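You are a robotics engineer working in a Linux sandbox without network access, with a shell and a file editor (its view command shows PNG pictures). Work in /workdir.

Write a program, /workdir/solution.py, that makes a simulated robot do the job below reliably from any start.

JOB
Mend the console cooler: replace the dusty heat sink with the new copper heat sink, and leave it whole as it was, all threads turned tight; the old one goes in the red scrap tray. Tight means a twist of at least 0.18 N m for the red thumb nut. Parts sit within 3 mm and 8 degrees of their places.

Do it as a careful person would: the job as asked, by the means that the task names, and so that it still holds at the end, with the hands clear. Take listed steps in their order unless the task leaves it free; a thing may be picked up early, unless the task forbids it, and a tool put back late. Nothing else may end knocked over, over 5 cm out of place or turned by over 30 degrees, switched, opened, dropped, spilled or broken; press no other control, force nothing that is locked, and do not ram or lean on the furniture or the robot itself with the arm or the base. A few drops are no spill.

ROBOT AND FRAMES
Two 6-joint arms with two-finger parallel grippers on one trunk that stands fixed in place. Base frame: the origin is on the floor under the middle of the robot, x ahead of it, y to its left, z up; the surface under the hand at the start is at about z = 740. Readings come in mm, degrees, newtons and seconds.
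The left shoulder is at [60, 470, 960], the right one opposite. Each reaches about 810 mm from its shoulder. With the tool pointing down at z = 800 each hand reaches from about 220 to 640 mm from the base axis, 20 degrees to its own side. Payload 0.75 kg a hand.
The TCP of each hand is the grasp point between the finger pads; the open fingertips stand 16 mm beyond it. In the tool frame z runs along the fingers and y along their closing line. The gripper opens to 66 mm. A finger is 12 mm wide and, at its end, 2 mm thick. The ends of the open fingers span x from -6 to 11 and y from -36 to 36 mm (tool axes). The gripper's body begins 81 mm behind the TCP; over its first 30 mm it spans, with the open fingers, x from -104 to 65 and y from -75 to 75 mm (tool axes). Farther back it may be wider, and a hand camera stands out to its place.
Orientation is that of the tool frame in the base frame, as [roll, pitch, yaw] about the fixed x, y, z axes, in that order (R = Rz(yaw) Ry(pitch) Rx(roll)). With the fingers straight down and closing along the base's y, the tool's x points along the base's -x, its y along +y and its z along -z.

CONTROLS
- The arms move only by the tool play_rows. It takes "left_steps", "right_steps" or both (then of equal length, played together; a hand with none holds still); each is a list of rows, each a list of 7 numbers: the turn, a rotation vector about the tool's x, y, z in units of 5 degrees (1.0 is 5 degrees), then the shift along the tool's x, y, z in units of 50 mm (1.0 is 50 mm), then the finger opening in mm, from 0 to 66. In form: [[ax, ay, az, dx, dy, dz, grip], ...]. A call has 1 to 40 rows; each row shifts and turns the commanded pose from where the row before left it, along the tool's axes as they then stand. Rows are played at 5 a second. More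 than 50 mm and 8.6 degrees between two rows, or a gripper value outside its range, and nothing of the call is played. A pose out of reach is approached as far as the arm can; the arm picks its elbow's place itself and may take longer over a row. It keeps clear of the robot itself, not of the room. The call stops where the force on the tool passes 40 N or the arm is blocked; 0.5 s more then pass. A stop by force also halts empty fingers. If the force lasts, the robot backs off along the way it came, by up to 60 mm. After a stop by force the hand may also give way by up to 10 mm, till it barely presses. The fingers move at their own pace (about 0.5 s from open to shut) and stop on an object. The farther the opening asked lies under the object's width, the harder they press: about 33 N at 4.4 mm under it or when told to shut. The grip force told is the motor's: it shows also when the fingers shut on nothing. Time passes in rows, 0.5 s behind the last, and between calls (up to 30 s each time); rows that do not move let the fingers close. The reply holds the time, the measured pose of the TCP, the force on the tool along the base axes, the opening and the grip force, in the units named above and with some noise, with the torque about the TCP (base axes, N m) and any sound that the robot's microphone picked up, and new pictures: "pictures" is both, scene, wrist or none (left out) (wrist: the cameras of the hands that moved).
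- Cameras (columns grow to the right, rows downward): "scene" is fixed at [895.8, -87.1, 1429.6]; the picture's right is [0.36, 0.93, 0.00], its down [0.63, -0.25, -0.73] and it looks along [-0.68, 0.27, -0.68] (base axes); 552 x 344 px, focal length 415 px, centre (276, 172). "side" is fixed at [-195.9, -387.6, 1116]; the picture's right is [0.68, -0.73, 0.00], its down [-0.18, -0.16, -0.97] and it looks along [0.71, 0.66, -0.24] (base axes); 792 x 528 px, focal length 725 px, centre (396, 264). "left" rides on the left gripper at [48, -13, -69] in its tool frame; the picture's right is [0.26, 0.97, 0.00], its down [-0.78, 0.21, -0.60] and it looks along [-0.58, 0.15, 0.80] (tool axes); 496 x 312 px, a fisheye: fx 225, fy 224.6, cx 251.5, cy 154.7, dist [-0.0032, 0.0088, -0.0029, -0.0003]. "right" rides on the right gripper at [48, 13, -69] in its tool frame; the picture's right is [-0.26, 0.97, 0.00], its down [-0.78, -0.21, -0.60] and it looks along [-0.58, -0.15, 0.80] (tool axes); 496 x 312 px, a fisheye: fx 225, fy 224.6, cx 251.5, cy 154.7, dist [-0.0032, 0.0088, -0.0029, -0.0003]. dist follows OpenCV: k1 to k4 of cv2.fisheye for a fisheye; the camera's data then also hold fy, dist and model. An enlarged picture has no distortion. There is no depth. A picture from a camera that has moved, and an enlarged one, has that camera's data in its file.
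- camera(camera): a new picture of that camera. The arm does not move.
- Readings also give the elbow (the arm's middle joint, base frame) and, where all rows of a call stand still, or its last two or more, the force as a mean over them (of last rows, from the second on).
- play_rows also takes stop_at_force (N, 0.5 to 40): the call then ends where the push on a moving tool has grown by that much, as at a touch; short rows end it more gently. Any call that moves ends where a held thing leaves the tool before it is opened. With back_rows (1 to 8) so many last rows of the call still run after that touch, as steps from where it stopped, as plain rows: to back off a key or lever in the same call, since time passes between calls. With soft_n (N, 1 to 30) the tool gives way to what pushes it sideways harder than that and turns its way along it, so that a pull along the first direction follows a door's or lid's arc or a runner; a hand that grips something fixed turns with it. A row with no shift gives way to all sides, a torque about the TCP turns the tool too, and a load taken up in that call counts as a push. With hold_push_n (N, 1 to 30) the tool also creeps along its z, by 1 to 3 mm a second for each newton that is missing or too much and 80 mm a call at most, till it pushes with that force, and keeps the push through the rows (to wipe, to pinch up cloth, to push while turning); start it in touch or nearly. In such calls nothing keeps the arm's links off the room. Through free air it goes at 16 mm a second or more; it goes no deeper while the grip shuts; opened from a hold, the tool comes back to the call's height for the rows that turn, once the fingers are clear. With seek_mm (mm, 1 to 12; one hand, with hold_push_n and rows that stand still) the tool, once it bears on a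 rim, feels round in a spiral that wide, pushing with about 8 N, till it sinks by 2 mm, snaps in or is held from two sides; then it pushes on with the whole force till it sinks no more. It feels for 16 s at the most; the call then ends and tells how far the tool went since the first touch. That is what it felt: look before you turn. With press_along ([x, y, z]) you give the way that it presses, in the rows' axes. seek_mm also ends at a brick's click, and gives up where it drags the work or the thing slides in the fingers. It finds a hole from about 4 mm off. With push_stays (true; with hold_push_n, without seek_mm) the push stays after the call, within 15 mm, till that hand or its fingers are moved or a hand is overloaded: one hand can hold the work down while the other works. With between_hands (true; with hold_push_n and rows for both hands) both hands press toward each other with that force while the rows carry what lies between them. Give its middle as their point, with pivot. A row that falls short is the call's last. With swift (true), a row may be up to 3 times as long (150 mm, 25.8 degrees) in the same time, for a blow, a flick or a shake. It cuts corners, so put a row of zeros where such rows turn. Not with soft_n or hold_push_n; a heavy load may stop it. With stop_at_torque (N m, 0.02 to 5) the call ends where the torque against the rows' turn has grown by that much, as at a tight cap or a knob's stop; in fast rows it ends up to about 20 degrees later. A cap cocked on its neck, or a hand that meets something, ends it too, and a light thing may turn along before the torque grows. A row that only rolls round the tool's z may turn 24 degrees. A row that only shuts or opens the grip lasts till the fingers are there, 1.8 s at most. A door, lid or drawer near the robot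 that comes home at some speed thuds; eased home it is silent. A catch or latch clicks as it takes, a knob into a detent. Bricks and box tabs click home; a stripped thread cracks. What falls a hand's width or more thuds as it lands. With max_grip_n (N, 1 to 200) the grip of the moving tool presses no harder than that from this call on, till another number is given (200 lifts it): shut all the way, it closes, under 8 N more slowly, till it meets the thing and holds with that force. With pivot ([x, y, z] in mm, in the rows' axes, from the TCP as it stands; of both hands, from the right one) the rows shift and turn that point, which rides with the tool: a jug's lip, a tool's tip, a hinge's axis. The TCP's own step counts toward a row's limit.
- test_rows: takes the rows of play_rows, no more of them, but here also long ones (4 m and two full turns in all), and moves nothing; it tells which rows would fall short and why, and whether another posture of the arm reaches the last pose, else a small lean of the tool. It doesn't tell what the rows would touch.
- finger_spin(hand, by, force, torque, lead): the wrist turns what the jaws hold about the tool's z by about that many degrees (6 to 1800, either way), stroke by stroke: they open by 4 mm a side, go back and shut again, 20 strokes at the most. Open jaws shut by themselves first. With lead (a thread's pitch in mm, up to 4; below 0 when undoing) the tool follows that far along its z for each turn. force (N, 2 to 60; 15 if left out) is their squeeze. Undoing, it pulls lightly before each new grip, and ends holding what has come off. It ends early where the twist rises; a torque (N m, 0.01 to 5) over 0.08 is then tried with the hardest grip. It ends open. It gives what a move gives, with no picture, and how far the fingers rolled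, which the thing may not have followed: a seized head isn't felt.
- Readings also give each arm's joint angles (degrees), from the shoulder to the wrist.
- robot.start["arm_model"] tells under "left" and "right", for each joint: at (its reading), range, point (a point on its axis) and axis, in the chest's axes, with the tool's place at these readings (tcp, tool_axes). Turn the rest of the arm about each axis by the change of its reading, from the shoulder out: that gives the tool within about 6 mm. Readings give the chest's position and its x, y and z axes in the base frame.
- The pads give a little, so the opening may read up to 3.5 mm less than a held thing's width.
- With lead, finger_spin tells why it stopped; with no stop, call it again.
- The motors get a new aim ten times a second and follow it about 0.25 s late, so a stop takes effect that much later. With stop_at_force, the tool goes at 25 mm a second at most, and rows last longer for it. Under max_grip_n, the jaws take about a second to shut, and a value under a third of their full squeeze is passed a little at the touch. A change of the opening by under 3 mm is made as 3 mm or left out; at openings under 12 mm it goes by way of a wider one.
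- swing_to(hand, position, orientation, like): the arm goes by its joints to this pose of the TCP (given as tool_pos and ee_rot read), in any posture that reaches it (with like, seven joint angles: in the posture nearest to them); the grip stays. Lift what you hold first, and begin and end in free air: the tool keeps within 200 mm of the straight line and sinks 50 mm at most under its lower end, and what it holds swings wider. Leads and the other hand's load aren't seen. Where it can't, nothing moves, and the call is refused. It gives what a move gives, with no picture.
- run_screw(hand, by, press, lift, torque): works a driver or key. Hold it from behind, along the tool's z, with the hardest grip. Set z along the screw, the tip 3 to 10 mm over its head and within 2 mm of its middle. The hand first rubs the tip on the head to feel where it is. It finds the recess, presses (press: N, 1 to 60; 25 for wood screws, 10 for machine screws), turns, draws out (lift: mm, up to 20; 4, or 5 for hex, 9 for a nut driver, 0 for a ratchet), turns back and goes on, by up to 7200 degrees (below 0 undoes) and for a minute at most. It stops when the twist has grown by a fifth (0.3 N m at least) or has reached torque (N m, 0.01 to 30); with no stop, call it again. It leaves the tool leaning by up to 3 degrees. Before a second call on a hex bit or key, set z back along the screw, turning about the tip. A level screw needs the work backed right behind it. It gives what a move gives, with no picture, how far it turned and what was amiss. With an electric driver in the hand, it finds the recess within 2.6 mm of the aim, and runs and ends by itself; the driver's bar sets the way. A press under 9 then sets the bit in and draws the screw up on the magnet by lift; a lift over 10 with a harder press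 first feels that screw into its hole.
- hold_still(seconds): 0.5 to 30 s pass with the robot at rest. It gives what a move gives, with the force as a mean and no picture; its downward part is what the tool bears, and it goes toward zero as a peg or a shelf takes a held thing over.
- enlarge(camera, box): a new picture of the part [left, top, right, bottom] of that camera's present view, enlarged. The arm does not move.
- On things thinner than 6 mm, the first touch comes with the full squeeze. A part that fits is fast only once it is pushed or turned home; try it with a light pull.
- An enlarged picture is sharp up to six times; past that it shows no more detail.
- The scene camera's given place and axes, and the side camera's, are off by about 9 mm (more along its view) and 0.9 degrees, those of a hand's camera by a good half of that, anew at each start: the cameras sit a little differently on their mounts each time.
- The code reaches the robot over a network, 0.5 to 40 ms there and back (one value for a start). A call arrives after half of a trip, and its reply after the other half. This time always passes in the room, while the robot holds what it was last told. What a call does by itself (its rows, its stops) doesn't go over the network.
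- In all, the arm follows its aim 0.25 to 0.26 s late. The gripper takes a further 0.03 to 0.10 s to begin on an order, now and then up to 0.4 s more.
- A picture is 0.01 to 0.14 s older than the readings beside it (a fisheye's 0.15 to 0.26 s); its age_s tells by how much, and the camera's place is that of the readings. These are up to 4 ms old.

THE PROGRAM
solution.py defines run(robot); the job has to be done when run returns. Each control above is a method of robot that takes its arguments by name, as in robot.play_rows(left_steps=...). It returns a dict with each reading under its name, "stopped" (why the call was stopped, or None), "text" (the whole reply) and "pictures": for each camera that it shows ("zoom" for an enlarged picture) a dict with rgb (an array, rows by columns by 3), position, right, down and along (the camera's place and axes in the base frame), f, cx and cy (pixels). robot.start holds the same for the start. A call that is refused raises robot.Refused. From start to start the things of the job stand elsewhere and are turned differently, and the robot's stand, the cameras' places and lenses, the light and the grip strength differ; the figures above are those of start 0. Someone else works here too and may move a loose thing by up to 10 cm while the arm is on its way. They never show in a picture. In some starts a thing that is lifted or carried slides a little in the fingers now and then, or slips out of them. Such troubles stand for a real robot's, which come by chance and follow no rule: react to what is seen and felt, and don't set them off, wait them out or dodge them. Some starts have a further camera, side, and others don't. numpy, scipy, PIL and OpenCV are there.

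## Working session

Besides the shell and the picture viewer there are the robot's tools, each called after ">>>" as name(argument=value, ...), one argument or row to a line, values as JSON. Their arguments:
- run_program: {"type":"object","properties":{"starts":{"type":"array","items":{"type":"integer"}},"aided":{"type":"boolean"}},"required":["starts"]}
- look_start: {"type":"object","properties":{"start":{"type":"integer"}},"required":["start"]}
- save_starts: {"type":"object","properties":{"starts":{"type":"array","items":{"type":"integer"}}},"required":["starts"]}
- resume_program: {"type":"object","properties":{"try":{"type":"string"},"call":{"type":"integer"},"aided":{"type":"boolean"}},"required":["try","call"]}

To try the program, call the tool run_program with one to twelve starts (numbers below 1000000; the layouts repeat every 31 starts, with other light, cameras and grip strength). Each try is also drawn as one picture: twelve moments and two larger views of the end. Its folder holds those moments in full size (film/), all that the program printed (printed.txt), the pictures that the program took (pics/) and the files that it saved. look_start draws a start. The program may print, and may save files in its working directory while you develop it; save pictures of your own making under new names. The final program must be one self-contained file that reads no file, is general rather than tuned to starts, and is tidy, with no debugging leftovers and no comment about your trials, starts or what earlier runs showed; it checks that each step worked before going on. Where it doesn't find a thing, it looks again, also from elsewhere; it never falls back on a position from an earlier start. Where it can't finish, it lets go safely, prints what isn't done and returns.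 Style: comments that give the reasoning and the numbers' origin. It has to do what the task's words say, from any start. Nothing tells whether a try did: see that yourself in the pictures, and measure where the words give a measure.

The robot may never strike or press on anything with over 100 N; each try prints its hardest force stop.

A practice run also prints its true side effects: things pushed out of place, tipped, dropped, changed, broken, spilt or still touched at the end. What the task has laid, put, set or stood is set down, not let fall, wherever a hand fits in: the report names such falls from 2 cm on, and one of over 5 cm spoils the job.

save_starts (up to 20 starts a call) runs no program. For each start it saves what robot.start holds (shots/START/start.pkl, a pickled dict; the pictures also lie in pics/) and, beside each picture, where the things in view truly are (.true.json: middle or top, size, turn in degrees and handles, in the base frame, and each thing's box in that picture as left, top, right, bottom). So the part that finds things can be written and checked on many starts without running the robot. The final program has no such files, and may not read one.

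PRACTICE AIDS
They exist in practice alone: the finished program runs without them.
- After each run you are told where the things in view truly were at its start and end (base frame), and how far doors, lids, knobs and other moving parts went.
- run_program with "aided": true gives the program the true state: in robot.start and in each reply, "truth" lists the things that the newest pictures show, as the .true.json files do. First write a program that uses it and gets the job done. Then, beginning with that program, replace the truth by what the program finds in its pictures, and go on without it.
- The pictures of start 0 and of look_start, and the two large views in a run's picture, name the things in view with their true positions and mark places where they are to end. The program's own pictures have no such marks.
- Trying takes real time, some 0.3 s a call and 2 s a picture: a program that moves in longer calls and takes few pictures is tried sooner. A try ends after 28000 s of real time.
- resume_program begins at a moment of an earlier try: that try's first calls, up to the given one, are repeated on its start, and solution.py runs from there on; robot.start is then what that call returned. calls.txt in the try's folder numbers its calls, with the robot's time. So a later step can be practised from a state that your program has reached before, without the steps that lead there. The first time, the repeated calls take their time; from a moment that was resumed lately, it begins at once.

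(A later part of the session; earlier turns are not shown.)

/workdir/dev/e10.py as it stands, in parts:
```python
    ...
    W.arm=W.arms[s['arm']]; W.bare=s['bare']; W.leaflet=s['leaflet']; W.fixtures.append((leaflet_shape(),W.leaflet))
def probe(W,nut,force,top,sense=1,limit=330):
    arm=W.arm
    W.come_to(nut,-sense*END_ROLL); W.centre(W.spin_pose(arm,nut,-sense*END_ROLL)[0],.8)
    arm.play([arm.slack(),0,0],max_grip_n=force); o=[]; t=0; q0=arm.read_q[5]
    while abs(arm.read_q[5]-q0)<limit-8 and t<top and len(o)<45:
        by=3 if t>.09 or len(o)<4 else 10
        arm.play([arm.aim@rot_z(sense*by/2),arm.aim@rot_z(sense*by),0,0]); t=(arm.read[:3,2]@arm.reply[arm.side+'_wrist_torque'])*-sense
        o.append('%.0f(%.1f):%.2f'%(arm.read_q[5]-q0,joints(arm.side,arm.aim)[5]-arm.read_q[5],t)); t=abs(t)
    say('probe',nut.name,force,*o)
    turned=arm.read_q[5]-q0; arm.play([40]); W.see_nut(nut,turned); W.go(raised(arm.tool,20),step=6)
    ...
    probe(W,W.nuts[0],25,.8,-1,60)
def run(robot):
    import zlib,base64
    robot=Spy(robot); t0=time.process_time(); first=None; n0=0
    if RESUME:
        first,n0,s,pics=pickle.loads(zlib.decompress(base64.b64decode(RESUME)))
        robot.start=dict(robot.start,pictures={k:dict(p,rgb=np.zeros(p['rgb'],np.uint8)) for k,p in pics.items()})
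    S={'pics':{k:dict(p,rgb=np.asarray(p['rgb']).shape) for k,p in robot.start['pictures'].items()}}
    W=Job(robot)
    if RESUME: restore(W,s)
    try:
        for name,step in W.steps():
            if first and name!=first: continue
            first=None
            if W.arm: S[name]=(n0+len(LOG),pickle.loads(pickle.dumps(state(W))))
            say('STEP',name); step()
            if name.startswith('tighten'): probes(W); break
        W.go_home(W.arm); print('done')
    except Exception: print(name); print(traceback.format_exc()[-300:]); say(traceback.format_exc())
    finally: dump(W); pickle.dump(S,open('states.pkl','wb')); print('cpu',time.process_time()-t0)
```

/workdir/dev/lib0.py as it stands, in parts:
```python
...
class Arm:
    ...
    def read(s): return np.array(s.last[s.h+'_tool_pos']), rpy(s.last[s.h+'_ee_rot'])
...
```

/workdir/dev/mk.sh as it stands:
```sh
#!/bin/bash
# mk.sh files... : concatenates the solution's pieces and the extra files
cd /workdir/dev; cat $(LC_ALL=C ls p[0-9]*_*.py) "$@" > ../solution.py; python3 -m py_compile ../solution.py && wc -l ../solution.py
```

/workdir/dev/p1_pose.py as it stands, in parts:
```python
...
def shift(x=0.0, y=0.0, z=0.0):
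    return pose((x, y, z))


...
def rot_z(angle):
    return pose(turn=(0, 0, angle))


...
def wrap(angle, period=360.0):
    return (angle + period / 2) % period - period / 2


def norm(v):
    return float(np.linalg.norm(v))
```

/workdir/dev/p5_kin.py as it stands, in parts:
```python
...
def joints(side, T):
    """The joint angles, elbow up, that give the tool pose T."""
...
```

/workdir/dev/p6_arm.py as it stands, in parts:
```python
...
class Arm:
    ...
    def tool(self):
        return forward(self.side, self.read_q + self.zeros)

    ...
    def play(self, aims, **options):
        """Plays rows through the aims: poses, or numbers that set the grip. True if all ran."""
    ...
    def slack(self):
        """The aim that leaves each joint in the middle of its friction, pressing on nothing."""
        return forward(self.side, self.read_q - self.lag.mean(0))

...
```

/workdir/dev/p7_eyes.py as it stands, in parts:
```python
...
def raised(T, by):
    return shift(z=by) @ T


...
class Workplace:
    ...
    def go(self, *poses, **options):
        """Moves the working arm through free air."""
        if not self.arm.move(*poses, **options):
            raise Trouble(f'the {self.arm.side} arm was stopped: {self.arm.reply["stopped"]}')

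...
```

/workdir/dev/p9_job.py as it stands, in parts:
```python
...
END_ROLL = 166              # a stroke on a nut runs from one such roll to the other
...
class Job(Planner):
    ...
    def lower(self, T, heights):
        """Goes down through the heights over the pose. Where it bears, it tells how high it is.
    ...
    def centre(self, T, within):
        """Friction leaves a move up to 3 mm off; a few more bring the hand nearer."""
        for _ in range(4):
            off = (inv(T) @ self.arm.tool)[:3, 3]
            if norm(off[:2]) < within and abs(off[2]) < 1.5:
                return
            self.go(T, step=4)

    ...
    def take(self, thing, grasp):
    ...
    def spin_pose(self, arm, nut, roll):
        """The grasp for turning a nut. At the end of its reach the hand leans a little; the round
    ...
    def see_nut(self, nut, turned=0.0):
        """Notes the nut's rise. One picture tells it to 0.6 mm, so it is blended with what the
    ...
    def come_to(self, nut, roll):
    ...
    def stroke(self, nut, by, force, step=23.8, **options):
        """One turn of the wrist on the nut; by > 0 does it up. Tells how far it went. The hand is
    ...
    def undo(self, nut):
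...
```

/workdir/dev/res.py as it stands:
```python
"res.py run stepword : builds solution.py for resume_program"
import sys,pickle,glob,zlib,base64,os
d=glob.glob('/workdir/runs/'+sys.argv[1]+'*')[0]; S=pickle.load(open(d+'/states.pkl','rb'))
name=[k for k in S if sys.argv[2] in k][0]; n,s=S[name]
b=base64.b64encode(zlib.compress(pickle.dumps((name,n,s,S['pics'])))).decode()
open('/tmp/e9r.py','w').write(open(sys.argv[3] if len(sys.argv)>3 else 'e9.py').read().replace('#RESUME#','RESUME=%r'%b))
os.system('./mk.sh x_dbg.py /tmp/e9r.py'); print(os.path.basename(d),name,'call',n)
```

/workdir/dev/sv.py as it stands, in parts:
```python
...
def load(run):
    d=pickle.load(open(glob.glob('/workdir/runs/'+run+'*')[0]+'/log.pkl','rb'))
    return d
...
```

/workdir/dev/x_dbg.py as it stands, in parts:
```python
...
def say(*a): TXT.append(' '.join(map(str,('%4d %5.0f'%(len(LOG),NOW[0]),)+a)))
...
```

```bash
cd /workdir/dev; cat > nt.py <<'E'
"nt.py run from to [every]: hand roll against the true turn of the nuts"
import pickle,numpy as np,sys,glob
L=pickle.load(open(glob.glob('/workdir/runs/'+sys.argv[1]+'*')[0]+'/log.pkl','rb'))['log']
a,b=int(sys.argv[2]),int(sys.argv[3]); ev=int(sys.argv[4]) if len(sys.argv)>4 else 1
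for i,l in list(enumerate(L))[a:b:ev]:
    t=l['out'].get('truth'); o=l['out']
    if not t or l['call'] in('enlarge','camera'): continue
    if isinstance(t,dict): t=t['things']
    s='left' if 'left_steps' in l['args'] or l['args'].get('hand')=='left' else 'right' if 'right_steps' in l['args'] or l['args'].get('hand')=='right' else None
    if not s: continue
    c=[x for x in t if x['name'].startswith('open games')][0]; n=[x for x in t if 'nut' in x['name']]
    print(i,'q%.0f'%o[s+'_joint angles'][-1],'tz%.2f'%o[s+'_wrist_torque'][2],'op%.1f'%o[s+'_opening'],'F',*['%.0f'%v for v in o[s+'_force']],'xy %.1f %.1f'%tuple(o[s+'_tool_pos'][:2]),'con %d %d %d'%(*c['centre'][:2],c['yaw']),'nuts',*['%d'%(x['yaw']-c['yaw']) for x in n])
E
python3 nt.py 022 6 32; echo; python3 nt.py 022 45 92 3; echo; python3 nt.py 022 105 121; echo;python3 nt.py 022 160 189; echo; python3 nt.py 022 216 233
```

```text
6 q166 tz0.00 op26.8 F -1 -1 -0 xy 368.9 54.9 con 361 104 -89 nuts -19 42
7 q164 tz0.08 op26.8 F 1 -1 0 xy 368.9 54.9 con 361 104 -89 nuts -19 39
8 q161 tz0.04 op26.8 F -0 0 0 xy 368.9 54.9 con 361 104 -89 nuts -19 36
9 q158 tz0.07 op26.8 F 0 0 -0 xy 369.0 54.9 con 361 104 -89 nuts -19 33
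10 q155 tz0.10 op26.8 F 3 -4 0 xy 369.0 54.9 con 361 104 -89 nuts -19 30
11 q152 tz0.06 op26.8 F -0 2 -3 xy 369.0 54.9 con 361 104 -89 nuts -19 27
12 q142 tz0.11 op26.8 F 7 -10 2 xy 369.1 55.0 con 361 104 -89 nuts -19 17
13 q139 tz0.10 op26.8 F 6 -9 1 xy 369.1 55.0 con 361 104 -89 nuts -19 14
14 q129 tz0.12 op26.8 F -3 2 -4 xy 369.1 55.0 con 361 104 -89 nuts -19 4
15 q126 tz0.11 op26.8 F 3 -4 0 xy 369.2 55.0 con 361 104 -89 nuts -19 1
16 q123 tz0.09 op26.8 F 2 -4 0 xy 369.2 55.0 con 361 104 -89 nuts -19 -1
17 q113 tz0.15 op26.8 F -4 4 -1 xy 369.1 55.9 con 361 104 -89 nuts -19 -6
18 q110 tz0.10 op27.0 F 0 -1 1 xy 369.2 55.9 con 361 104 -89 nuts -19 -8
19 q107 tz0.12 op27.0 F -1 1 -0 xy 369.4 55.9 con 361 104 -89 nuts -19 -10
20 q104 tz0.14 op27.0 F 4 -7 -0 xy 369.3 55.7 con 361 104 -89 nuts -19 -11
21 q101 tz0.10 op27.0 F -2 2 -2 xy 369.4 55.7 con 361 104 -89 nuts -19 -13
22 q98 tz0.11 op26.8 F 2 -2 0 xy 369.4 55.6 con 361 104 -89 nuts -19 -13
23 q95 tz0.12 op26.8 F -2 3 -0 xy 369.6 55.7 con 361 104 -89 nuts -19 -14
24 q92 tz0.03 op26.4 F 1 -1 0 xy 369.7 55.6 con 361 104 -89 nuts -19 -14
25 q83 tz0.17 op26.4 F -6 8 -0 xy 370.0 55.6 con 360 104 -89 nuts -19 -16
26 q79 tz0.17 op26.4 F -4 5 -0 xy 370.0 55.5 con 360 104 -89 nuts -19 -19
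27 q77 tz0.18 op26.4 F -4 7 -0 xy 369.9 55.5 con 360 104 -89 nuts -19 -21
28 q74 tz0.19 op26.4 F -2 3 0 xy 370.0 55.4 con 360 104 -89 nuts -19 -24
29 q70 tz0.13 op26.4 F -6 8 0 xy 369.9 55.4 con 360 105 -89 nuts -19 -27
30 q68 tz0.29 op26.4 F 1 -2 1 xy 370.0 55.2 con 360 105 -89 nuts -19 -29
31 q66 tz0.00 op40.4 F 3 -6 -0 xy 370.4 54.9 con 360 105 -89 nuts -19 -30

45 q166 tz-0.04 op26.4 F -0 1 0 xy 366.0 152.7 con 360 105 -89 nuts -19 -30
48 q158 tz0.12 op26.4 F 0 0 -0 xy 366.1 152.9 con 360 105 -89 nuts -27 -30
51 q142 tz0.14 op26.4 F 3 -2 -1 xy 366.5 152.9 con 360 105 -89 nuts -43 -30
54 q133 tz0.10 op26.4 F 0 0 -2 xy 366.6 152.9 con 360 105 -89 nuts -51 -30
57 q117 tz0.19 op26.4 F 2 -3 1 xy 366.9 153.0 con 360 105 -89 nuts -67 -30
60 q108 tz0.15 op26.4 F 2 -1 0 xy 367.0 152.8 con 360 105 -89 nuts -76 -30
63 q98 tz0.14 op26.4 F 0 -0 0 xy 366.9 152.8 con 360 105 -89 nuts -85 -29
66 q90 tz0.12 op26.4 F 5 -4 0 xy 367.0 152.7 con 360 105 -89 nuts 267 -29
69 q81 tz0.18 op26.4 F 3 -4 0 xy 367.0 152.5 con 360 105 -89 nuts 258 -29
72 q72 tz0.21 op26.4 F 3 -2 -1 xy 366.1 153.1 con 359 106 -89 nuts 250 -29
75 q63 tz0.22 op26.4 F -0 0 0 xy 366.2 152.8 con 359 106 -89 nuts 240 -29
78 q54 tz0.18 op26.4 F 2 -2 -0 xy 366.3 152.6 con 359 106 -89 nuts 232 -29
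81 q45 tz0.15 op26.4 F 4 -4 0 xy 366.3 152.4 con 359 106 -89 nuts 223 -29
84 q36 tz0.20 op26.4 F 3 -2 -1 xy 366.2 152.1 con 359 106 -89 nuts 214 -29
87 q27 tz0.18 op26.4 F 4 -4 -0 xy 366.1 151.8 con 359 106 -88 nuts 204 -30
90 q18 tz0.20 op26.4 F 0 -1 0 xy 366.0 151.6 con 359 106 -88 nuts 196 -30

105 q166 tz-0.06 op26.4 F -2 3 -1 xy 367.6 54.6 con 359 106 -88 nuts 195 -30
106 q164 tz0.16 op26.2 F 4 -5 -0 xy 367.6 54.4 con 359 106 -88 nuts 195 -30
107 q161 tz0.13 op26.2 F -4 6 -1 xy 367.3 54.4 con 359 106 -88 nuts 195 -30
108 q159 tz0.27 op26.4 F -0 -0 -0 xy 367.4 54.2 con 359 106 -88 nuts 195 -30
109 q155 tz0.22 op26.4 F -4 4 -1 xy 367.2 54.3 con 359 106 -89 nuts 196 -29
110 q153 tz0.26 op26.4 F 2 -4 0 xy 367.2 53.9 con 359 106 -89 nuts 196 -29
111 q148 tz0.11 op26.4 F 3 -6 -0 xy 366.9 53.1 con 359 106 -89 nuts 196 -29
112 q146 tz0.06 op26.4 F -0 -3 0 xy 366.4 52.6 con 359 106 -89 nuts 196 -29
113 q136 tz0.20 op25.6 F 1 -4 -0 xy 364.9 50.8 con 358 106 -89 nuts 196 -30
114 q133 tz0.19 op25.8 F -2 -0 -0 xy 363.5 50.9 con 357 107 -89 nuts 195 -30
115 q129 tz-0.06 op24.4 F -1 -2 -0 xy 362.2 49.8 con 357 107 -89 nuts 195 -30
116 q119 tz0.02 op22.8 F 0 -5 0 xy 360.0 48.4 con 357 107 -89 nuts 195 -30
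117 q109 tz0.07 op20.4 F -4 0 -2 xy 357.2 47.4 con 357 107 -89 nuts 195 -30
118 q99 tz0.02 op16.0 F -1 -6 2 xy 353.7 47.5 con 357 107 -89 nuts 196 -30
119 q89 tz0.00 op0.0 F -2 3 -1 xy 350.6 45.7 con 357 107 -89 nuts 196 -30
120 q80 tz0.01 op0.0 F 1 -1 0 xy 350.2 45.6 con 357 107 -89 nuts 196 -30

160 q166 tz0.02 op26.4 F -0 -0 -0 xy 364.6 153.3 con 358 107 -89 nuts 196 -29
161 q164 tz0.11 op26.4 F 2 -3 0 xy 364.6 153.3 con 358 107 -89 nuts 194 -29
162 q161 tz0.15 op26.4 F 5 -7 -0 xy 364.5 153.3 con 358 107 -89 nuts 191 -29
163 q158 tz0.13 op26.4 F 4 -5 -2 xy 364.4 153.3 con 358 107 -89 nuts 188 -29
164 q155 tz0.17 op26.4 F 4 -5 0 xy 364.4 153.3 con 358 107 -89 nuts 185 -29
165 q152 tz0.15 op26.4 F 6 -6 -0 xy 364.3 153.3 con 358 107 -89 nuts 182 -29
166 q149 tz0.17 op26.4 F 3 -4 -0 xy 364.2 153.3 con 358 107 -89 nuts 179 -29
167 q146 tz0.14 op26.4 F 3 -4 -3 xy 364.1 153.3 con 358 107 -89 nuts 177 -29
168 q143 tz0.17 op26.4 F 2 -2 -1 xy 364.1 153.3 con 358 107 -89 nuts 174 -29
169 q140 tz0.14 op26.4 F 3 -4 -1 xy 364.3 153.0 con 358 107 -89 nuts 171 -29
170 q137 tz0.16 op26.4 F 8 -7 -1 xy 364.2 153.0 con 358 108 -89 nuts 168 -29
171 q134 tz0.17 op26.4 F 5 -6 -0 xy 364.2 153.1 con 358 108 -89 nuts 165 -29
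172 q131 tz0.21 op26.4 F 2 -2 -5 xy 364.1 153.1 con 358 108 -89 nuts 162 -29
173 q128 tz0.07 op26.4 F 2 -3 -3 xy 364.1 153.1 con 358 108 -89 nuts 159 -29
174 q118 tz0.27 op26.6 F -1 -0 -3 xy 363.8 152.9 con 358 108 -89 nuts 153 -29
175 q115 tz0.26 op26.8 F -0 -1 0 xy 363.3 152.8 con 358 108 -89 nuts 151 -29
176 q112 tz0.20 op26.8 F -1 1 0 xy 363.1 152.6 con 358 108 -89 nuts 149 -29
177 q109 tz0.11 op26.8 F 2 -4 -1 xy 362.8 152.3 con 358 108 -89 nuts 147 -29
178 q106 tz0.22 op26.8 F -0 -1 -0 xy 362.7 152.0 con 358 108 -89 nuts 146 -29
179 q102 tz0.15 op26.4 F -0 -2 1 xy 362.1 151.7 con 358 108 -89 nuts 145 -29
180 q99 tz0.05 op26.0 F 0 -2 0 xy 361.2 151.3 con 358 108 -89 nuts 145 -29
181 q90 tz0.16 op25.8 F -3 1 -1 xy 359.6 150.2 con 358 108 -89 nuts 144 -29
182 q87 tz0.08 op25.2 F -2 -2 1 xy 358.5 149.5 con 358 108 -89 nuts 144 -29
183 q77 tz0.18 op23.2 F -4 0 1 xy 356.0 149.8 con 358 108 -89 nuts 144 -29
184 q74 tz0.10 op22.8 F -2 -2 3 xy 355.3 150.0 con 358 108 -89 nuts 144 -29
185 q71 tz0.17 op22.6 F -5 0 0 xy 355.0 150.2 con 358 108 -89 nuts 144 -29
186 q68 tz0.17 op22.4 F -7 2 0 xy 354.7 150.5 con 358 108 -89 nuts 143 -29
187 q64 tz-0.01 op0.0 F 0 -1 0 xy 354.0 149.0 con 364 109 -92 nuts 145 -29
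188 q54 tz0.02 op0.0 F -3 3 1 xy 353.6 149.0 con 364 109 -92 nuts 145 -29

216 q166 tz0.06 op27.2 F 0 -2 0 xy 383.3 47.8 con 379 98 -93 nuts 148 -29
217 q163 tz0.03 op26.8 F -3 4 -3 xy 382.9 48.1 con 379 98 -93 nuts 148 -29
218 q160 tz0.04 op26.4 F 2 -4 -2 xy 383.0 47.7 con 379 98 -93 nuts 148 -29
219 q158 tz0.14 op26.4 F -2 0 -2 xy 383.1 47.7 con 379 98 -93 nuts 148 -29
220 q156 tz0.24 op26.4 F 4 -6 0 xy 383.2 47.6 con 379 98 -93 nuts 148 -29
221 q153 tz0.30 op26.6 F -5 3 -4 xy 382.4 48.4 con 378 98 -94 nuts 149 -29
222 q149 tz0.19 op26.8 F 0 -2 -2 xy 382.2 47.6 con 378 98 -94 nuts 149 -29
223 q146 tz0.29 op26.8 F 1 -4 -2 xy 382.2 47.1 con 378 98 -94 nuts 149 -29
224 q143 tz0.24 op27.0 F 4 -8 -0 xy 382.1 46.4 con 378 98 -94 nuts 149 -29
225 q139 tz0.13 op26.8 F 1 -3 -2 xy 381.2 45.9 con 378 99 -94 nuts 148 -29
226 q137 tz0.08 op26.4 F -2 -1 -3 xy 380.7 45.4 con 378 99 -94 nuts 148 -29
227 q134 tz0.09 op26.4 F -4 5 -4 xy 380.3 45.0 con 378 99 -94 nuts 148 -29
228 q131 tz0.21 op26.2 F 2 -7 -0 xy 380.1 44.5 con 378 99 -94 nuts 148 -29
229 q128 tz0.06 op26.4 F 1 -4 -2 xy 379.2 44.2 con 378 99 -94 nuts 148 -29
230 q117 tz0.02 op25.8 F -0 -2 -1 xy 378.6 43.9 con 378 99 -94 nuts 148 -29
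231 q108 tz0.13 op24.6 F -3 1 -3 xy 376.2 42.9 con 378 99 -94 nuts 148 -30
232 q107 tz0.04 op39.6 F -2 1 -2 xy 383.4 48.4 con 378 99 -94 nuts 148 -30
```

```bash
cd /workdir/runs; grep -n -B3 -A8 finger_spin 009_start0/solution.py | cut -c1-200 | tail -60; grep -n -i "spin\|TEXT" 009_start0/printed.txt 009_start0/log.txt 2>/dev/null | cut -c1-400 | head -20; ls 009_start0; grep -n finger_spin 009_start0/calls.txt
```

```text
619-        A.move(shift(z=40)@G); rep(A,'hover',shift(z=40)@G); print('settle',A.settle(shift(z=40)@G)); shot('nut hover')
620-        A.set_grip(40); A.move(G,step=8); rep(A,'down',G); print('settle',A.settle(G)); shot('nut down')
621-        for k in range(4):
622:            A.take(robot.finger_spin(hand=h,by=-1800,lead=-1.0,force=20)); A.lose_aim(); rep(A,'spin',G); extra(A)
623-            if A.opening<30: break
624-        shot('nut spun')
625-        A.grip=0.0; A.move(shift(z=40)@A.tool,step=8); rep(A,'lift'); shot('nut held')
626-        P=B@down((-290+40*i,-90,19),yaw_of(inv(B)@G@rot_y(180)))
627-        A.move(shift(z=110)@P,shift(z=20)@P); A.settle(shift(z=10)@P); shot('nut held over board'); A.move(shift(z=-2)@P,step=3,free=False); rep(A,'set',P)
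628-        A.set_grip(40); A.move(shift(z=30)@P,step=8); A.set_grip(66); shot('nut parked'); A.move(shift(z=150)@P)
629-        print([ (t['centre'],t['tilt']) for t in robot.camera(camera='scene')['truth'] if 'nut' in t['name']])
009_start0/printed.txt:12:spin t 128.7 [ 0.14 -0.18  6.12  0.9   1.92 16.33] F [0.4, -0.2, -0.5] T [-0.01, 0.0, 0.0] open 66.0 0.0 it turns too hard, or the strokes slip, at about 0.33 N m
009_start0/printed.txt:13:   TEXT ['fingers rolled: -11.0', 'strokes: 3', 'stopped: it turns too hard, or the strokes slip, at about 0.33 N m']
009_start0/printed.txt:14:spin t 201.3 [ -3.3   -8.16  22.56  -1.38   1.64 -10.04] F [0.2, -0.8, 1.9] T [0.1, 0.14, 0.04] open 66.0 0.1 
009_start0/printed.txt:15:   TEXT ['fingers rolled: -82.0', 'strokes: 5']
009_start0/printed.txt:16:spin t 261.5 [  7.68   3.43  28.35  -2.59   1.54 -13.85] F [-0.1, -3.5, 2.8] T [0.18, 0.1, -0.27] open 37.6 33.0 the grip shut on nothing
009_start0/printed.txt:17:   TEXT ['fingers rolled: -5.0', 'strokes: 1', 'stopped: the grip shut on nothing']
009_start0/printed.txt:18:spin t 263.6 [  7.78   3.33  28.35  -2.57   1.64 -13.66] F [1.1, -4.8, 3.5] T [0.23, 0.07, -0.21] open 37.6 20.5 the jaws are shut, and hold nothing
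009_start0/printed.txt:19:   TEXT ['fingers rolled: 0.0', 'strokes: 0', 'stopped: the jaws are shut, and hold nothing']
009_start0/printed.txt:27:spin t 300.2 [ 4.36 -1.02 -2.16  0.28  0.7   0.47] F [0.2, 0.0, -1.1] T [-0.17, -0.11, 0.01] open 0.0 3.5 the grip shut on nothing
009_start0/printed.txt:28:   TEXT ['fingers rolled: 0.0', 'strokes: 0', 'stopped: the grip shut on nothing']
calls.txt
film
film.png
log.pkl
pics
printed.txt
solution.py
33:33 128.7 s finger_spin
34:34 201.3 s finger_spin
35:35 261.5 s finger_spin
36:36 263.6 s finger_spin
75:75 300.2 s finger_spin
```

```bash
cd /workdir/dev; python3 - <<'E'
s=open('e10.py').read()
i=s.index('def probe('); j=s.index('def run(')
new='''def nyaw(W,nut):
    t=TRUTH['now']; t=t['things'] if isinstance(t,dict) else t
    c=[x for x in t if x['name'].startswith('open games')][0]
    n=min([x for x in t if 'nut' in x['name']],key=lambda x:norm(np.array(x['centre'][:2])-nut.T[:2,3]))
    return n['yaw']-c['yaw'],c['yaw']
def probe(W,nut,force,top,sense=1,limit=330,by=4,grips=3,off=0):
    arm=W.arm
    W.come_to(nut,-sense*END_ROLL); total=0
    for g in range(grips):
        W.centre(W.spin_pose(arm,nut,arm.read_q[5])[0]@shift(off),.8)
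        y0=nyaw(W,nut)[0]
        arm.play([arm.slack(),0,0],max_grip_n=force); o=[]; t=0; q0=arm.read_q[5]; T0=arm.tool; drift=0
        while total+abs(arm.read_q[5]-q0)<limit and t<top and drift<2.5:
            arm.play([arm.aim@shift(-off)@rot_z(sense*by)@shift(off),0,0]); t=abs(joints(arm.side,arm.aim)[5]-arm.read_q[5])
            d=(inv(arm.tool@shift(-off))@T0@shift(-off))[:2,3]; drift=abs(d[0])
            o.append('%.0f/%.0f:%.1f,%.2f,%.1f,%.1f'%(arm.read_q[5]-q0,-wrap(nyaw(W,nut)[0]-y0),t,arm.reply[arm.side+'_wrist_torque'][2],arm.opening,d[0]))
        say('probe',nut.name,force,'yaw',y0,nyaw(W,nut),*o)
        turned=arm.read_q[5]-q0; total+=abs(turned); arm.play([36]); W.see_nut(nut,0)
        if total>=limit or t>=top: break
    W.go(raised(arm.tool,20),step=6)
def probes(W):
    probe(W,W.nuts[0],200,9,-1,120)
    probe(W,W.nuts[0],200,3.2,1,200)
    probe(W,W.nuts[1],200,3.2,1,60,off=-2.3)
    W.come_to(W.nuts[1],0); W.centre(W.spin_pose(W.arm,W.nuts[1],0)[0],.8); say(nyaw(W,W.nuts[1]))
    W.arm.take(W.robot.finger_spin(hand=W.arm.side,by=90,torque=.3,lead=1.0)); say(nyaw(W,W.nuts[1]))
    W.arm.aim=W.arm.read.copy(); W.go(raised(W.arm.tool,20),step=6)
'''
s=s[:i]+new+s[j:]
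s=s.replace("""            say('STEP',name); step()
            if name.startswith('tighten'): probes(W); break""","""            probes(W); break""")
open('e11.py','w').write(s)
E
python3 res.py 019 'undo the first' e11.py
```

```text
1719 ../solution.py
019_start0 undo the first thumb nut call 46
```

>>> resume_program(
  try="019_start0",
  call=46,
  aided=true,
)

```text
start 0: the program ran to its end; ended at 254 s after 142 calls; force stops 0; side effects: none; picture: runs/023_start0/film.png
truly, at the start (base frame, mm): open games console middle [369.0, 101.0, 801.0], turned -86.0 degrees; copper heat sink middle [449.0, -75.0, 768.0], turned -17.0 degrees; blue air collar middle [374.0, 102.0, 813.0], turned -86.0 degrees; processor fan middle [374.0, 102.0, 822.0], turned -86.0 degrees; clamp bar middle [374.0, 102.0, 834.0], turned -86.0 degrees; red thumb nut middle [371.0, 149.0, 846.0], turned -86.0 degrees; red thumb nut middle [377.0, 54.0, 846.0], turned -86.0 degrees; dusty heat sink middle [374.0, 102.0, 787.0], turned -86.0 degrees; scrap tray top [416.0, 305.0, 756.0], turned -91.0 degrees; beige job board middle [356.0, 62.0, 746.0], turned -91.0 degrees; console cooler leaflet middle [635.0, 13.0, 873.0], turned -102.0 degrees; red scrap tray middle [416.0, 305.0, 766.0], turned -91.0 degrees
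truly, at the end (base frame, mm): open games console middle [368.0, 102.0, 801.0], turned -86.0 degrees; copper heat sink middle [449.0, -75.0, 768.0], turned -17.0 degrees; blue air collar middle [373.0, 102.0, 813.0], turned -86.0 degrees; processor fan middle [373.0, 103.0, 822.0], turned -86.0 degrees; clamp bar middle [373.0, 102.0, 834.0], turned -86.0 degrees; red thumb nut middle [370.0, 150.0, 846.0], turned -86.0 degrees; red thumb nut middle [377.0, 54.0, 846.0], turned -86.0 degrees; dusty heat sink middle [373.0, 102.0, 787.0], turned -86.0 degrees; scrap tray top [416.0, 306.0, 756.0], turned -91.0 degrees; red scrap tray middle [416.0, 306.0, 766.0], turned -91.0 degrees; beige job board middle [356.0, 62.0, 746.0], turned -91.0 degrees
done
cpu 2.018484725
```

```bash
cd /workdir/runs; grep -v "fit p\|rise" 023_start0/log.txt | cut -c1-1200
```

```text
   9    90   grip 26.6 32.9 [-2.0, 1.1, 0.0] [369.6 145.8 857.8]
  40   126 probe first thumb nut 200 yaw 0.0 (125.0, -86.0) -2/-2:1.9,-0.33,26.6,-0.0 -6/-6:1.8,-0.34,26.6,0.0 -10/-10:1.7,-0.25,26.6,0.1 -14/-14:1.5,-0.24,26.6,0.0 -19/-19:0.9,-0.17,26.6,0.0 -23/-23:0.8,-0.13,26.6,0.1 -28/-28:0.2,0.02,26.6,0.2 -31/-31:0.4,-0.07,26.6,0.2 -36/-36:0.1,-0.01,26.6,0.2 -39/-39:0.3,-0.09,26.6,0.3 -44/-44:0.1,0.01,26.6,0.3 -48/-48:0.1,-0.08,26.6,0.5 -51/-51:0.4,-0.09,26.6,0.5 -56/-56:0.5,-0.02,26.4,0.6 -60/-60:0.1,-0.08,26.4,0.6 -64/-64:0.2,-0.07,26.4,0.6 -68/-68:0.0,-0.05,26.4,0.6 -72/-72:0.1,-0.03,26.4,0.7 -75/-76:0.4,-0.05,26.4,0.8 -79/-80:0.3,-0.06,26.4,0.9 -84/-84:0.1,-0.07,26.4,0.9 -88/-88:0.2,-0.09,26.4,0.9 -92/-92:0.3,-0.08,26.4,1.0 -96/-96:0.1,-0.10,26.4,0.9 -100/-100:0.1,-0.10,26.4,0.9 -104/-104:0.2,-0.14,26.4,0.9 -107/-108:0.4,-0.10,26.4,0.8 -112/-112:0.0,-0.04,26.4,0.8 -116/-117:0.3,0.00,26.4,0.8 -119/-120:0.3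,-0.07,26.4,0.7 -124/-125:0.1,-0.02,26.4,0.7
  52   142   grip 26.2 33.3 [2.2, -2.7, 0.3] [369.2 145.9 857.8]
  86   181 probe first thumb nut 200 yaw 125.0 (0.0, -86.0) 4/3:0.8,0.11,26.2,-0.0 8/7:0.8,0.12,26.2,-0.0 11/11:0.8,0.12,26.2,-0.0 16/15:0.8,0.11,26.2,0.0 20/19:0.5,-0.03,26.2,0.0 24/23:0.7,0.08,26.2,0.0 28/27:0.5,-0.03,26.2,-0.0 32/31:0.7,0.12,26.2,0.0 36/35:0.6,-0.03,26.2,0.0 40/39:0.6,-0.01,26.2,0.0 44/43:0.8,0.05,26.0,0.0 47/46:1.0,0.13,26.0,0.0 52/51:0.5,-0.02,26.0,0.1 55/54:1.0,0.12,26.0,0.1 59/58:0.8,0.12,26.0,0.1 64/62:0.7,0.00,26.0,0.1 68/66:0.5,0.01,26.0,0.1 72/70:0.5,-0.01,26.0,0.1 76/74:0.7,0.08,26.0,0.2 80/78:0.5,0.02,26.0,0.1 83/81:1.1,0.07,26.0,0.2 88/86:0.6,-0.01,26.0,0.2 92/89:0.6,0.11,26.0,0.2 96/94:0.4,-0.01,26.0,0.2 99/97:0.9,0.07,26.0,0.2 103/101:0.9,0.06,26.0,0.2 107/105:1.2,0.18,26.0,0.2 111/108:1.6,0.11,26.0,0.2 115/112:1.7,0.13,26.0,0.2 118/115:1.9,0.18,26.0,0.2 122/118:2.1,0.30,26.0,0.3 126/122:2.0,0.35,26.0,0.3 130/125:2.3,0.27,26.0,0.1 133/125:3.4,0.51,26.2,0.1
  98   196   grip 26.2 33.3 [3.3, -3.6, 0.7] [375.1  52.1 857.7]
 109   208 probe second thumb nut 200 yaw 0.0 (0.0, -86.0) 2/-0:2.1,0.26,26.2,0.4 5/-0:3.1,0.41,26.4,1.0 9/-0:2.9,0.38,26.6,1.0 14/-0:2.5,0.31,26.8,1.2 18/-0:2.3,0.29,26.8,0.5 22/-0:1.8,0.20,26.8,1.1 27/-0:0.9,0.12,26.4,1.1 31/-0:1.4,0.22,26.2,1.0 34/-0:2.6,0.37,26.2,1.5 37/-0:3.1,0.47,26.4,2.1 42/-0:2.8,0.36,26.8,2.9
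 116   213   grip 26.8 32.9 [4.8, -5.8, 2.3] [376.7  51.9 857.2]
 121   219 probe second thumb nut 200 yaw 0.0 (0.0, -86.0) 2/-0:2.2,0.33,26.8,0.3 6/-0:2.0,0.25,26.8,1.2 11/-0:1.4,0.15,26.6,2.0 15/-0:1.1,0.10,26.4,2.5 18/-0:1.9,0.23,26.2,2.8
 127   224   grip 26.2 33.3 [8.7, -10.9, 1.6] [377.5  52.2 859.6]
 128   225 probe second thumb nut 200 yaw 0.0 (0.0, -86.0) 1/-0:2.8,0.39,26.4,0.2
 139   237 (0.0, -86.0)
 140   246    TEXT None ['fingers rolled: 90.0', 'strokes: 2']
 140   246 (0.0, -86.0)
```

```bash
cd /workdir/runs; python3 - <<'E'
import pickle,numpy as np
def show(r,idx):
    L=pickle.load(open(r+'/log.pkl','rb'))['log']
    for i in idx:
        t=L[i]['out'].get('truth'); t=t['things'] if isinstance(t,dict) else t
        print(r,i)
        for x in t:
            if any(k in x['name'] for k in ('sink','collar','fan','bar','nut','open g')): print('   ',x['name'],x['centre'],x['size'],x['yaw'],x['tilt'],x['foot_top_z'],[k for k in x if k not in('name','centre','size','yaw','tilt','foot_top_z','box')])
show('023_start0',[2]); show('022_start0',[2,33,93,208,265])
E
```

```text
023_start0 2
    open games console [369.0, 101.0, 801.0] [216.0, 166.0, 98.0] -86.0 0 [752.0, 850.0] []
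    copper heat sink [449.0, -75.0, 768.0] [54.0, 54.0, 32.0] -17.0 0 [752.0, 784.0] []
    blue air collar [374.0, 102.0, 813.0] [115.0, 54.0, 20.0] -86.0 0 [803.0, 823.0] []
    processor fan [374.0, 102.0, 822.0] [50.0, 50.0, 15.0] -86.0 0 [815.0, 830.0] []
    clamp bar [374.0, 102.0, 834.0] [118.0, 16.0, 9.0] -86.0 0 [830.0, 839.0] []
    red thumb nut [371.0, 149.0, 846.0] [28.0, 28.0, 15.0] -86.0 0 [839.0, 854.0] []
    red thumb nut [377.0, 54.0, 846.0] [28.0, 28.0, 15.0] -86.0 0 [839.0, 854.0] []
    dusty heat sink [374.0, 102.0, 787.0] [54.0, 54.0, 32.0] -86.0 0 [771.0, 803.0] []
022_start0 2
    open games console [361.0, 104.0, 801.0] [216.0, 166.0, 98.0] -89.0 0 [752.0, 850.0] []
    copper heat sink [366.0, 104.0, 787.0] [54.0, 54.0, 32.0] 91.0 0 [771.0, 803.0] []
    blue air collar [366.0, 105.0, 813.0] [115.0, 54.0, 20.0] -89.0 0 [803.0, 823.0] []
    processor fan [367.0, 105.0, 822.0] [50.0, 50.0, 15.0] -89.0 0 [815.0, 830.0] []
    clamp bar [367.0, 104.0, 835.0] [118.0, 16.0, 9.0] -89.0 1 [829.0, 840.0] []
    red thumb nut [365.0, 152.0, 847.0] [28.0, 28.0, 15.0] -108.0 0 [840.0, 855.0] []
    red thumb nut [367.0, 56.0, 846.0] [28.0, 28.0, 15.0] -47.0 0 [839.0, 854.0] []
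    dusty heat sink [416.0, 304.0, 772.0] [54.0, 54.0, 32.0] -31.0 0 [756.0, 788.0] []
022_start0 33
    open games console [360.0, 105.0, 801.0] [216.0, 166.0, 98.0] -89.0 0 [752.0, 850.0] []
    copper heat sink [366.0, 104.0, 787.0] [54.0, 54.0, 32.0] 91.0 1 [771.0, 803.0] []
    blue air collar [366.0, 105.0, 813.0] [115.0, 54.0, 20.0] -89.0 1 [803.0, 824.0] []
    processor fan [366.0, 105.0, 823.0] [50.0, 50.0, 15.0] -89.0 1 [815.0, 830.0] []
    clamp bar [366.0, 104.0, 835.0] [118.0, 16.0, 9.0] -89.0 1 [829.0, 840.0] []
    red thumb nut [365.0, 153.0, 847.0] [28.0, 28.0, 15.0] -108.0 0 [840.0, 855.0] []
    red thumb nut [366.0, 57.0, 846.0] [28.0, 28.0, 15.0] -119.0 0 [838.0, 854.0] []
    dusty heat sink [416.0, 304.0, 772.0] [54.0, 54.0, 32.0] -31.0 0 [756.0, 788.0] []
022_start0 93
    open games console [359.0, 106.0, 801.0] [216.0, 166.0, 98.0] -88.0 0 [752.0, 850.0] []
    copper heat sink [364.0, 106.0, 787.0] [54.0, 54.0, 32.0] 92.0 0 [771.0, 803.0] []
    blue air collar [364.0, 107.0, 813.0] [115.0, 54.0, 20.0] -88.0 0 [803.0, 823.0] []
    processor fan [364.0, 106.0, 822.0] [50.0, 50.0, 15.0] -88.0 0 [815.0, 830.0] []
    clamp bar [365.0, 105.0, 834.0] [118.0, 16.0, 9.0] -89.0 0 [830.0, 839.0] []
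    red thumb nut [362.0, 154.0, 847.0] [28.0, 28.0, 15.0] 107.0 0 [839.0, 854.0] []
    red thumb nut [365.0, 58.0, 846.0] [28.0, 28.0, 15.0] -118.0 0 [839.0, 854.0] []
    dusty heat sink [416.0, 305.0, 772.0] [54.0, 54.0, 32.0] -31.0 0 [756.0, 788.0] []
022_start0 208
    open games console [379.0, 98.0, 801.0] [216.0, 166.0, 98.0] -93.0 0 [752.0, 850.0] []
    copper heat sink [385.0, 97.0, 787.0] [54.0, 54.0, 32.0] 87.0 0 [771.0, 803.0] []
    blue air collar [385.0, 98.0, 813.0] [115.0, 54.0, 20.0] -93.0 0 [803.0, 823.0] []
    processor fan [385.0, 98.0, 822.0] [50.0, 50.0, 15.0] -93.0 0 [815.0, 830.0] []
    clamp bar [385.0, 97.0, 834.0] [118.0, 16.0, 9.0] -93.0 0 [830.0, 839.0] []
    red thumb nut [387.0, 146.0, 847.0] [28.0, 28.0, 15.0] 55.0 0 [839.0, 854.0] []
    red thumb nut [382.0, 50.0, 846.0] [28.0, 28.0, 15.0] -122.0 0 [839.0, 854.0] []
    dusty heat sink [416.0, 305.0, 772.0] [54.0, 54.0, 32.0] -31.0 0 [756.0, 788.0] []
022_start0 265
    open games console [378.0, 99.0, 801.0] [216.0, 166.0, 98.0] -94.0 0 [752.0, 850.0] []
    copper heat sink [383.0, 99.0, 787.0] [54.0, 54.0, 32.0] 86.0 0 [771.0, 803.0] []
    blue air collar [383.0, 99.0, 813.0] [115.0, 54.0, 20.0] -94.0 0 [803.0, 823.0] []
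    processor fan [383.0, 99.0, 822.0] [50.0, 50.0, 15.0] -94.0 0 [815.0, 830.0] []
    clamp bar [383.0, 98.0, 834.0] [118.0, 16.0, 9.0] -94.0 0 [830.0, 839.0] []
    red thumb nut [386.0, 147.0, 847.0] [28.0, 28.0, 15.0] 93.0 0 [839.0, 854.0] []
    red thumb nut [379.0, 51.0, 846.0] [28.0, 28.0, 15.0] -123.0 0 [838.0, 854.0] []
    dusty heat sink [416.0, 305.0, 772.0] [54.0, 54.0, 32.0] -31.0 0 [756.0, 788.0] []
```

```bash
cd /workdir/dev; python3 - <<'E'
s=open('e11.py').read()
i=s.index('def probes('); j=s.index('def run(')
new='''def probes(W):
    probe(W,W.nuts[0],200,3.0,1,325,by=8)
    probe(W,W.nuts[0],200,3.0,1,325,by=8)
    probe(W,W.nuts[1],200,3.0,1,200,by=6)
    probe(W,W.nuts[0],200,3.0,1,100,by=4)
    probe(W,W.nuts[0],200,9,-1,60)
    probe(W,W.nuts[1],200,9,-1,60)
'''
s=s[:i]+new+s[j:]
s=s.replace("    return n['yaw']-c['yaw'],c['yaw']","    return n['yaw']-c['yaw'],c['yaw'],n['centre'][2],n['foot_top_z']")
open('e12.py','w').write(s)
E
python3 res.py 021 'tighten' e12.py
```

```text
1719 ../solution.py
021_start0 tighten the thumb nuts call 614
```

>>> resume_program(
  try="021_start0",
  call=614,
  aided=true,
)

```text
start 0: the program ran to its end; ended at 1085 s after 182 calls; force stops 0; side effects: none; picture: runs/024_start0/film.png
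truly, at the start (base frame, mm): open games console middle [369.0, 101.0, 801.0], turned -86.0 degrees; copper heat sink middle [449.0, -75.0, 768.0], turned -17.0 degrees; blue air collar middle [374.0, 102.0, 813.0], turned -86.0 degrees; processor fan middle [374.0, 102.0, 822.0], turned -86.0 degrees; clamp bar middle [374.0, 102.0, 834.0], turned -86.0 degrees; red thumb nut middle [371.0, 149.0, 846.0], turned -86.0 degrees; red thumb nut middle [377.0, 54.0, 846.0], turned -86.0 degrees; dusty heat sink middle [374.0, 102.0, 787.0], turned -86.0 degrees; scrap tray top [416.0, 305.0, 756.0], turned -91.0 degrees; beige job board middle [356.0, 62.0, 746.0], turned -91.0 degrees; console cooler leaflet middle [635.0, 13.0, 873.0], turned -102.0 degrees; red scrap tray middle [416.0, 305.0, 766.0], turned -91.0 degrees
truly, at the end (base frame, mm): open games console middle [357.0, 108.0, 801.0], turned -87.0 degrees; copper heat sink middle [362.0, 108.0, 787.0], turned 93.0 degrees; blue air collar middle [362.0, 109.0, 813.0], turned -86.0 degrees; processor fan middle [363.0, 108.0, 822.0], turned -86.0 degrees; clamp bar middle [363.0, 107.0, 834.0], turned -87.0 degrees; red thumb nut middle [359.0, 156.0, 846.0], turned -23.0 degrees; red thumb nut middle [365.0, 60.0, 846.0], turned 2.0 degrees; dusty heat sink middle [416.0, 305.0, 772.0], turned -31.0 degrees; scrap tray top [416.0, 306.0, 756.0], turned -91.0 degrees; red scrap tray middle [416.0, 306.0, 766.0], turned -91.0 degrees; beige job board middle [356.0, 62.0, 746.0], turned -91.0 degrees
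done
cpu 2.724627074
```

```bash
cd /workdir/runs; grep -v "fit p\|rise" 024_start0/log.txt | cut -c1-1500
```

```text
   8   882   grip 26.0 33.1 [6.5, -6.7, 0.4] [363.3 149.3 855.9]
  41   919 probe first thumb nut 200 yaw -19.0 (77.0, -87.0, 846.0, [839.0, 854.0]) 8/7:0.5,0.10,26.0,0.1 16/15:0.3,0.00,26.0,0.4 24/23:0.4,0.03,26.0,0.4 32/32:0.5,0.00,26.0,0.6 40/41:0.0,0.02,26.0,0.6 47/48:0.7,0.10,26.0,0.6 56/56:0.4,-0.03,26.0,0.5 64/64:0.3,-0.02,26.0,0.4 72/72:0.2,0.00,26.0,0.3 80/80:0.2,0.00,26.0,0.1 87/88:0.7,0.05,26.0,-0.0 96/96:0.2,0.00,26.0,-0.3 104/104:0.4,0.08,26.0,-0.4 112/112:0.6,0.10,26.0,-0.8 119/120:0.7,0.06,26.0,-0.8 127/127:0.9,0.09,26.0,-1.0 135/137:0.6,-0.01,26.0,-1.9 143/144:0.9,0.09,26.0,-2.0 151/152:1.1,0.03,26.0,-1.8 159/160:0.8,0.07,26.0,-1.7 167/168:1.0,0.07,26.0,-1.5 175/176:0.8,0.11,26.0,-1.3 183/-176:0.8,0.15,26.0,-1.0 191/-168:0.9,0.13,26.0,-0.6 199/-160:1.0,0.06,26.0,-0.3 207/-152:0.9,0.09,26.0,0.0 215/-144:0.8,0.11,26.0,0.4 223/-136:0.8,0.10,26.0,0.8 231/-128:0.8,0.11,26.0,1.0 239/-120:0.8,0.08,26.0,1.4 247/-112:1.2,0.16,26.0,1.9 255/-104:1.3,0.15,26.0,2.1 263/-96:1.0,0.19,26.0,2.5
  49   926   grip 26.0 32.9 [-2.5, 2.6, -0.2] [361.3 149.7 860.4]
  58   936 probe first thumb nut 200 yaw 77.0 (23.0, -88.0, 846.0, [839.0, 854.0]) 7/6:1.3,0.13,26.0,0.0 15/13:1.5,0.14,26.0,-0.0 23/21:1.5,0.26,26.0,0.0 30/29:1.7,0.29,26.0,-0.0 38/36:2.1,0.24,26.0,-0.0 46/43:2.2,0.35,26.0,-0.1 53/49:2.6,0.41,26.2,-0.4 61/53:2.8,0.49,26.4,-1.1 70/54:1.7,0.23,26.4,-3.0
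  71   957   grip 26.8 33.1 [3.9, -4.9, 0.3] [360.7 150.  857.6]
  75   962 probe first thumb nut 200 yaw 23.0 (17.0, -88.0, 846.0, [839.0, 854.0]) 6/-0:1.5,0.15,26.8,0.1 15/-0:0.9,0.11,26.2,0.5 21/-0:3.0,0.40,26.2,-0.0 29/6:3.4,0.48,26.2,-0.2
  90   976   grip 26.6 33.0 [4.7, -6.1, -0.3] [364.1  55.5 854.9]
  95   981 probe second thumb nut 200 yaw 42.0 (41.0, -88.0, 846.0, [839.0, 854.0]) 4/-0:1.9,0.28,26.8,-0.9 11/-0:1.4,0.18,26.8,0.0 17/-0:1.0,0.12,26.4,-0.1 22/-0:1.7,0.19,26.2,0.1 27/1:3.1,0.48,26.4,0.3
 107   993   grip 26.4 33.1 [-4.6, 5.1, -1.1] [361.3 149.4 857.8]
 108   994 probe first thumb nut 200 yaw 17.0 (16.0, -88.0, 846.0, [839.0, 854.0]) 1/1:3.2,0.44,26.4,-0.1
 124  1017   grip 26.6 32.7 [-0.5, 0.8, 0.1] [359.3 151.  856.8]
 138  1033 probe first thumb nut 200 yaw 16.0 (58.0, -87.0, 846.0, [839.0, 854.0]) -4/-0:0.3,-0.10,26.4,0.9 -7/-0:1.2,-0.17,26.2,0.9 -10/-1:2.3,-0.37,26.2,1.1 -13/-2:2.9,-0.49,26.4,1.2 -17/-5:3.0,-0.45,26.4,1.1 -21/-9:2.8,-0.40,26.4,1.1 -26/-14:2.3,-0.35,26.4,1.2 -30/-17:1.8,-0.38,26.4,1.8 -34/-21:2.1,-0.37,26.4,1.8 -39/-25:1.5,-0.22,26.4,2.0 -42/-29:1.7,-0.32,26.4,2.1 -47/-33:1.3,-0.25,26.4,2.2 -51/-38:1.2,-0.24,26.4,2.4 -55/-42:1.2,-0.15,26.4,2.8
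 144  1038   grip 26.4 32.8 [2.0, -1.8, 1.4] [359.8 150.9 859.6]
 146  1040 probe first thumb nut 200 yaw 58.0 (64.0, -87.0, 846.0, [839.0, 854.0]) -3/-2:1.3,-0.21,26.4,0.8 -7/-6:1.5,-0.24,26.4,0.7
 161  1056   grip 26.8 32.8 [-6.8, 8.0, -1.1] [363.7  55.8 859.7]
 177  1074 probe second thumb nut 200 yaw 41.0 (89.0, -87.0, 846.0, [839.0, 854.0]) -3/-0:0.9,-0.12,26.6,0.1 -7/-0:0.9,-0.09,26.4,0.6 -10/-1:1.7,-0.27,26.0,0.7 -14/-1:2.4,-0.42,26.0,0.2 -17/-2:3.1,-0.45,26.2,-0.1 -21/-6:2.8,-0.44,26.4,-0.1 -25/-10:2.6,-0.37,26.4,-0.2 -30/-15:2.1,-0.35,26.4,-0.1 -34/-19:2.0,-0.35,26.4,-0.1 -38/-23:1.6,-0.31,26.4,-0.1 -43/-28:1.3,-0.19,26.4,-0.2 -47/-32:1.2,-0.18,26.4,-0.1 -51/-36:1.2,-0.14,26.4,-0.1 -55/-40:0.9,-0.11,26.4,-0.1 -59/-44:0.9,-0.09,26.4,-0.0 -63/-48:0.8,-0.11,26.4,-0.0
```

```bash
cd /workdir/dev; python3 - <<'E'
s=open('e12.py').read()
i=s.index('def probes('); j=s.index('def run(')
new='''def probes(W):
    n,m=W.nuts; arm=W.arm
    W.undo(n); say('undone',nyaw(W,n))
    probe(W,m,200,3.2,1,40,grips=1)
    probe(W,m,200,9,-1,50)
    probe(W,m,200,3.2,1,80)
    W.come_to(n,0); W.centre(W.spin_pose(arm,n,0)[0],.8); arm.play([arm.slack(),0,0],max_grip_n=15); T=arm.tool
    for h in (3,7,15,30): W.go(raised(T,h),step=3,free=False)
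    say('lifted',nyaw(W,n))
    T=T@rot_z(-100); W.go(raised(T,30)); W.go(raised(T,12),step=4); W.go(raised(T,7),step=3); W.centre(raised(T,7),.5)
    say('lower',W.lower(T,(4,2,0,-2,-4,-6))); arm.play([40]); say('put',nyaw(W,n)); W.go(raised(arm.tool,20),step=6)
    W.come_to(n,-END_ROLL)
    for k in range(5):
        W.stroke(n,2*END_ROLL,12); say('stroke',nyaw(W,n))
    W.go(raised(arm.tool,20),step=6)
    probe(W,n,200,3.0,1,325,by=8)
    probe(W,n,200,3.0,1,325,by=8)
    probe(W,n,200,9,-1,50)
'''
s=s[:i]+new+s[j:]
open('e13.py','w').write(s)
E
python3 res.py 019 'undo the first' e13.py
```

```text
1730 ../solution.py
019_start0 undo the first thumb nut call 46
```

>>> resume_program(
  try="019_start0",
  call=46,
  aided=true,
)

```text
start 0: the program ran to its end; ended at 525 s after 320 calls; force stops 0; side effects: none; picture: runs/025_start0/film.png
truly, at the start (base frame, mm): open games console middle [369.0, 101.0, 801.0], turned -86.0 degrees; copper heat sink middle [449.0, -75.0, 768.0], turned -17.0 degrees; blue air collar middle [374.0, 102.0, 813.0], turned -86.0 degrees; processor fan middle [374.0, 102.0, 822.0], turned -86.0 degrees; clamp bar middle [374.0, 102.0, 834.0], turned -86.0 degrees; red thumb nut middle [371.0, 149.0, 846.0], turned -86.0 degrees; red thumb nut middle [377.0, 54.0, 846.0], turned -86.0 degrees; dusty heat sink middle [374.0, 102.0, 787.0], turned -86.0 degrees; scrap tray top [416.0, 305.0, 756.0], turned -91.0 degrees; beige job board middle [356.0, 62.0, 746.0], turned -91.0 degrees; console cooler leaflet middle [635.0, 13.0, 873.0], turned -102.0 degrees; red scrap tray middle [416.0, 305.0, 766.0], turned -91.0 degrees
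truly, at the end (base frame, mm): open games console middle [364.0, 105.0, 801.0], turned -86.0 degrees; copper heat sink middle [448.0, -75.0, 768.0], turned -17.0 degrees; blue air collar middle [369.0, 106.0, 813.0], turned -86.0 degrees; processor fan middle [369.0, 106.0, 822.0], turned -86.0 degrees; clamp bar middle [369.0, 106.0, 834.0], turned -85.0 degrees; red thumb nut middle [366.0, 154.0, 846.0], turned 153.0 degrees; red thumb nut middle [372.0, 58.0, 846.0], turned -86.0 degrees; dusty heat sink middle [369.0, 106.0, 787.0], turned -86.0 degrees; scrap tray top [416.0, 306.0, 756.0], turned -91.0 degrees; red scrap tray middle [416.0, 306.0, 766.0], turned -91.0 degrees; beige job board middle [356.0, 62.0, 746.0], turned -91.0 degrees
done
cpu 5.751709443999999
```

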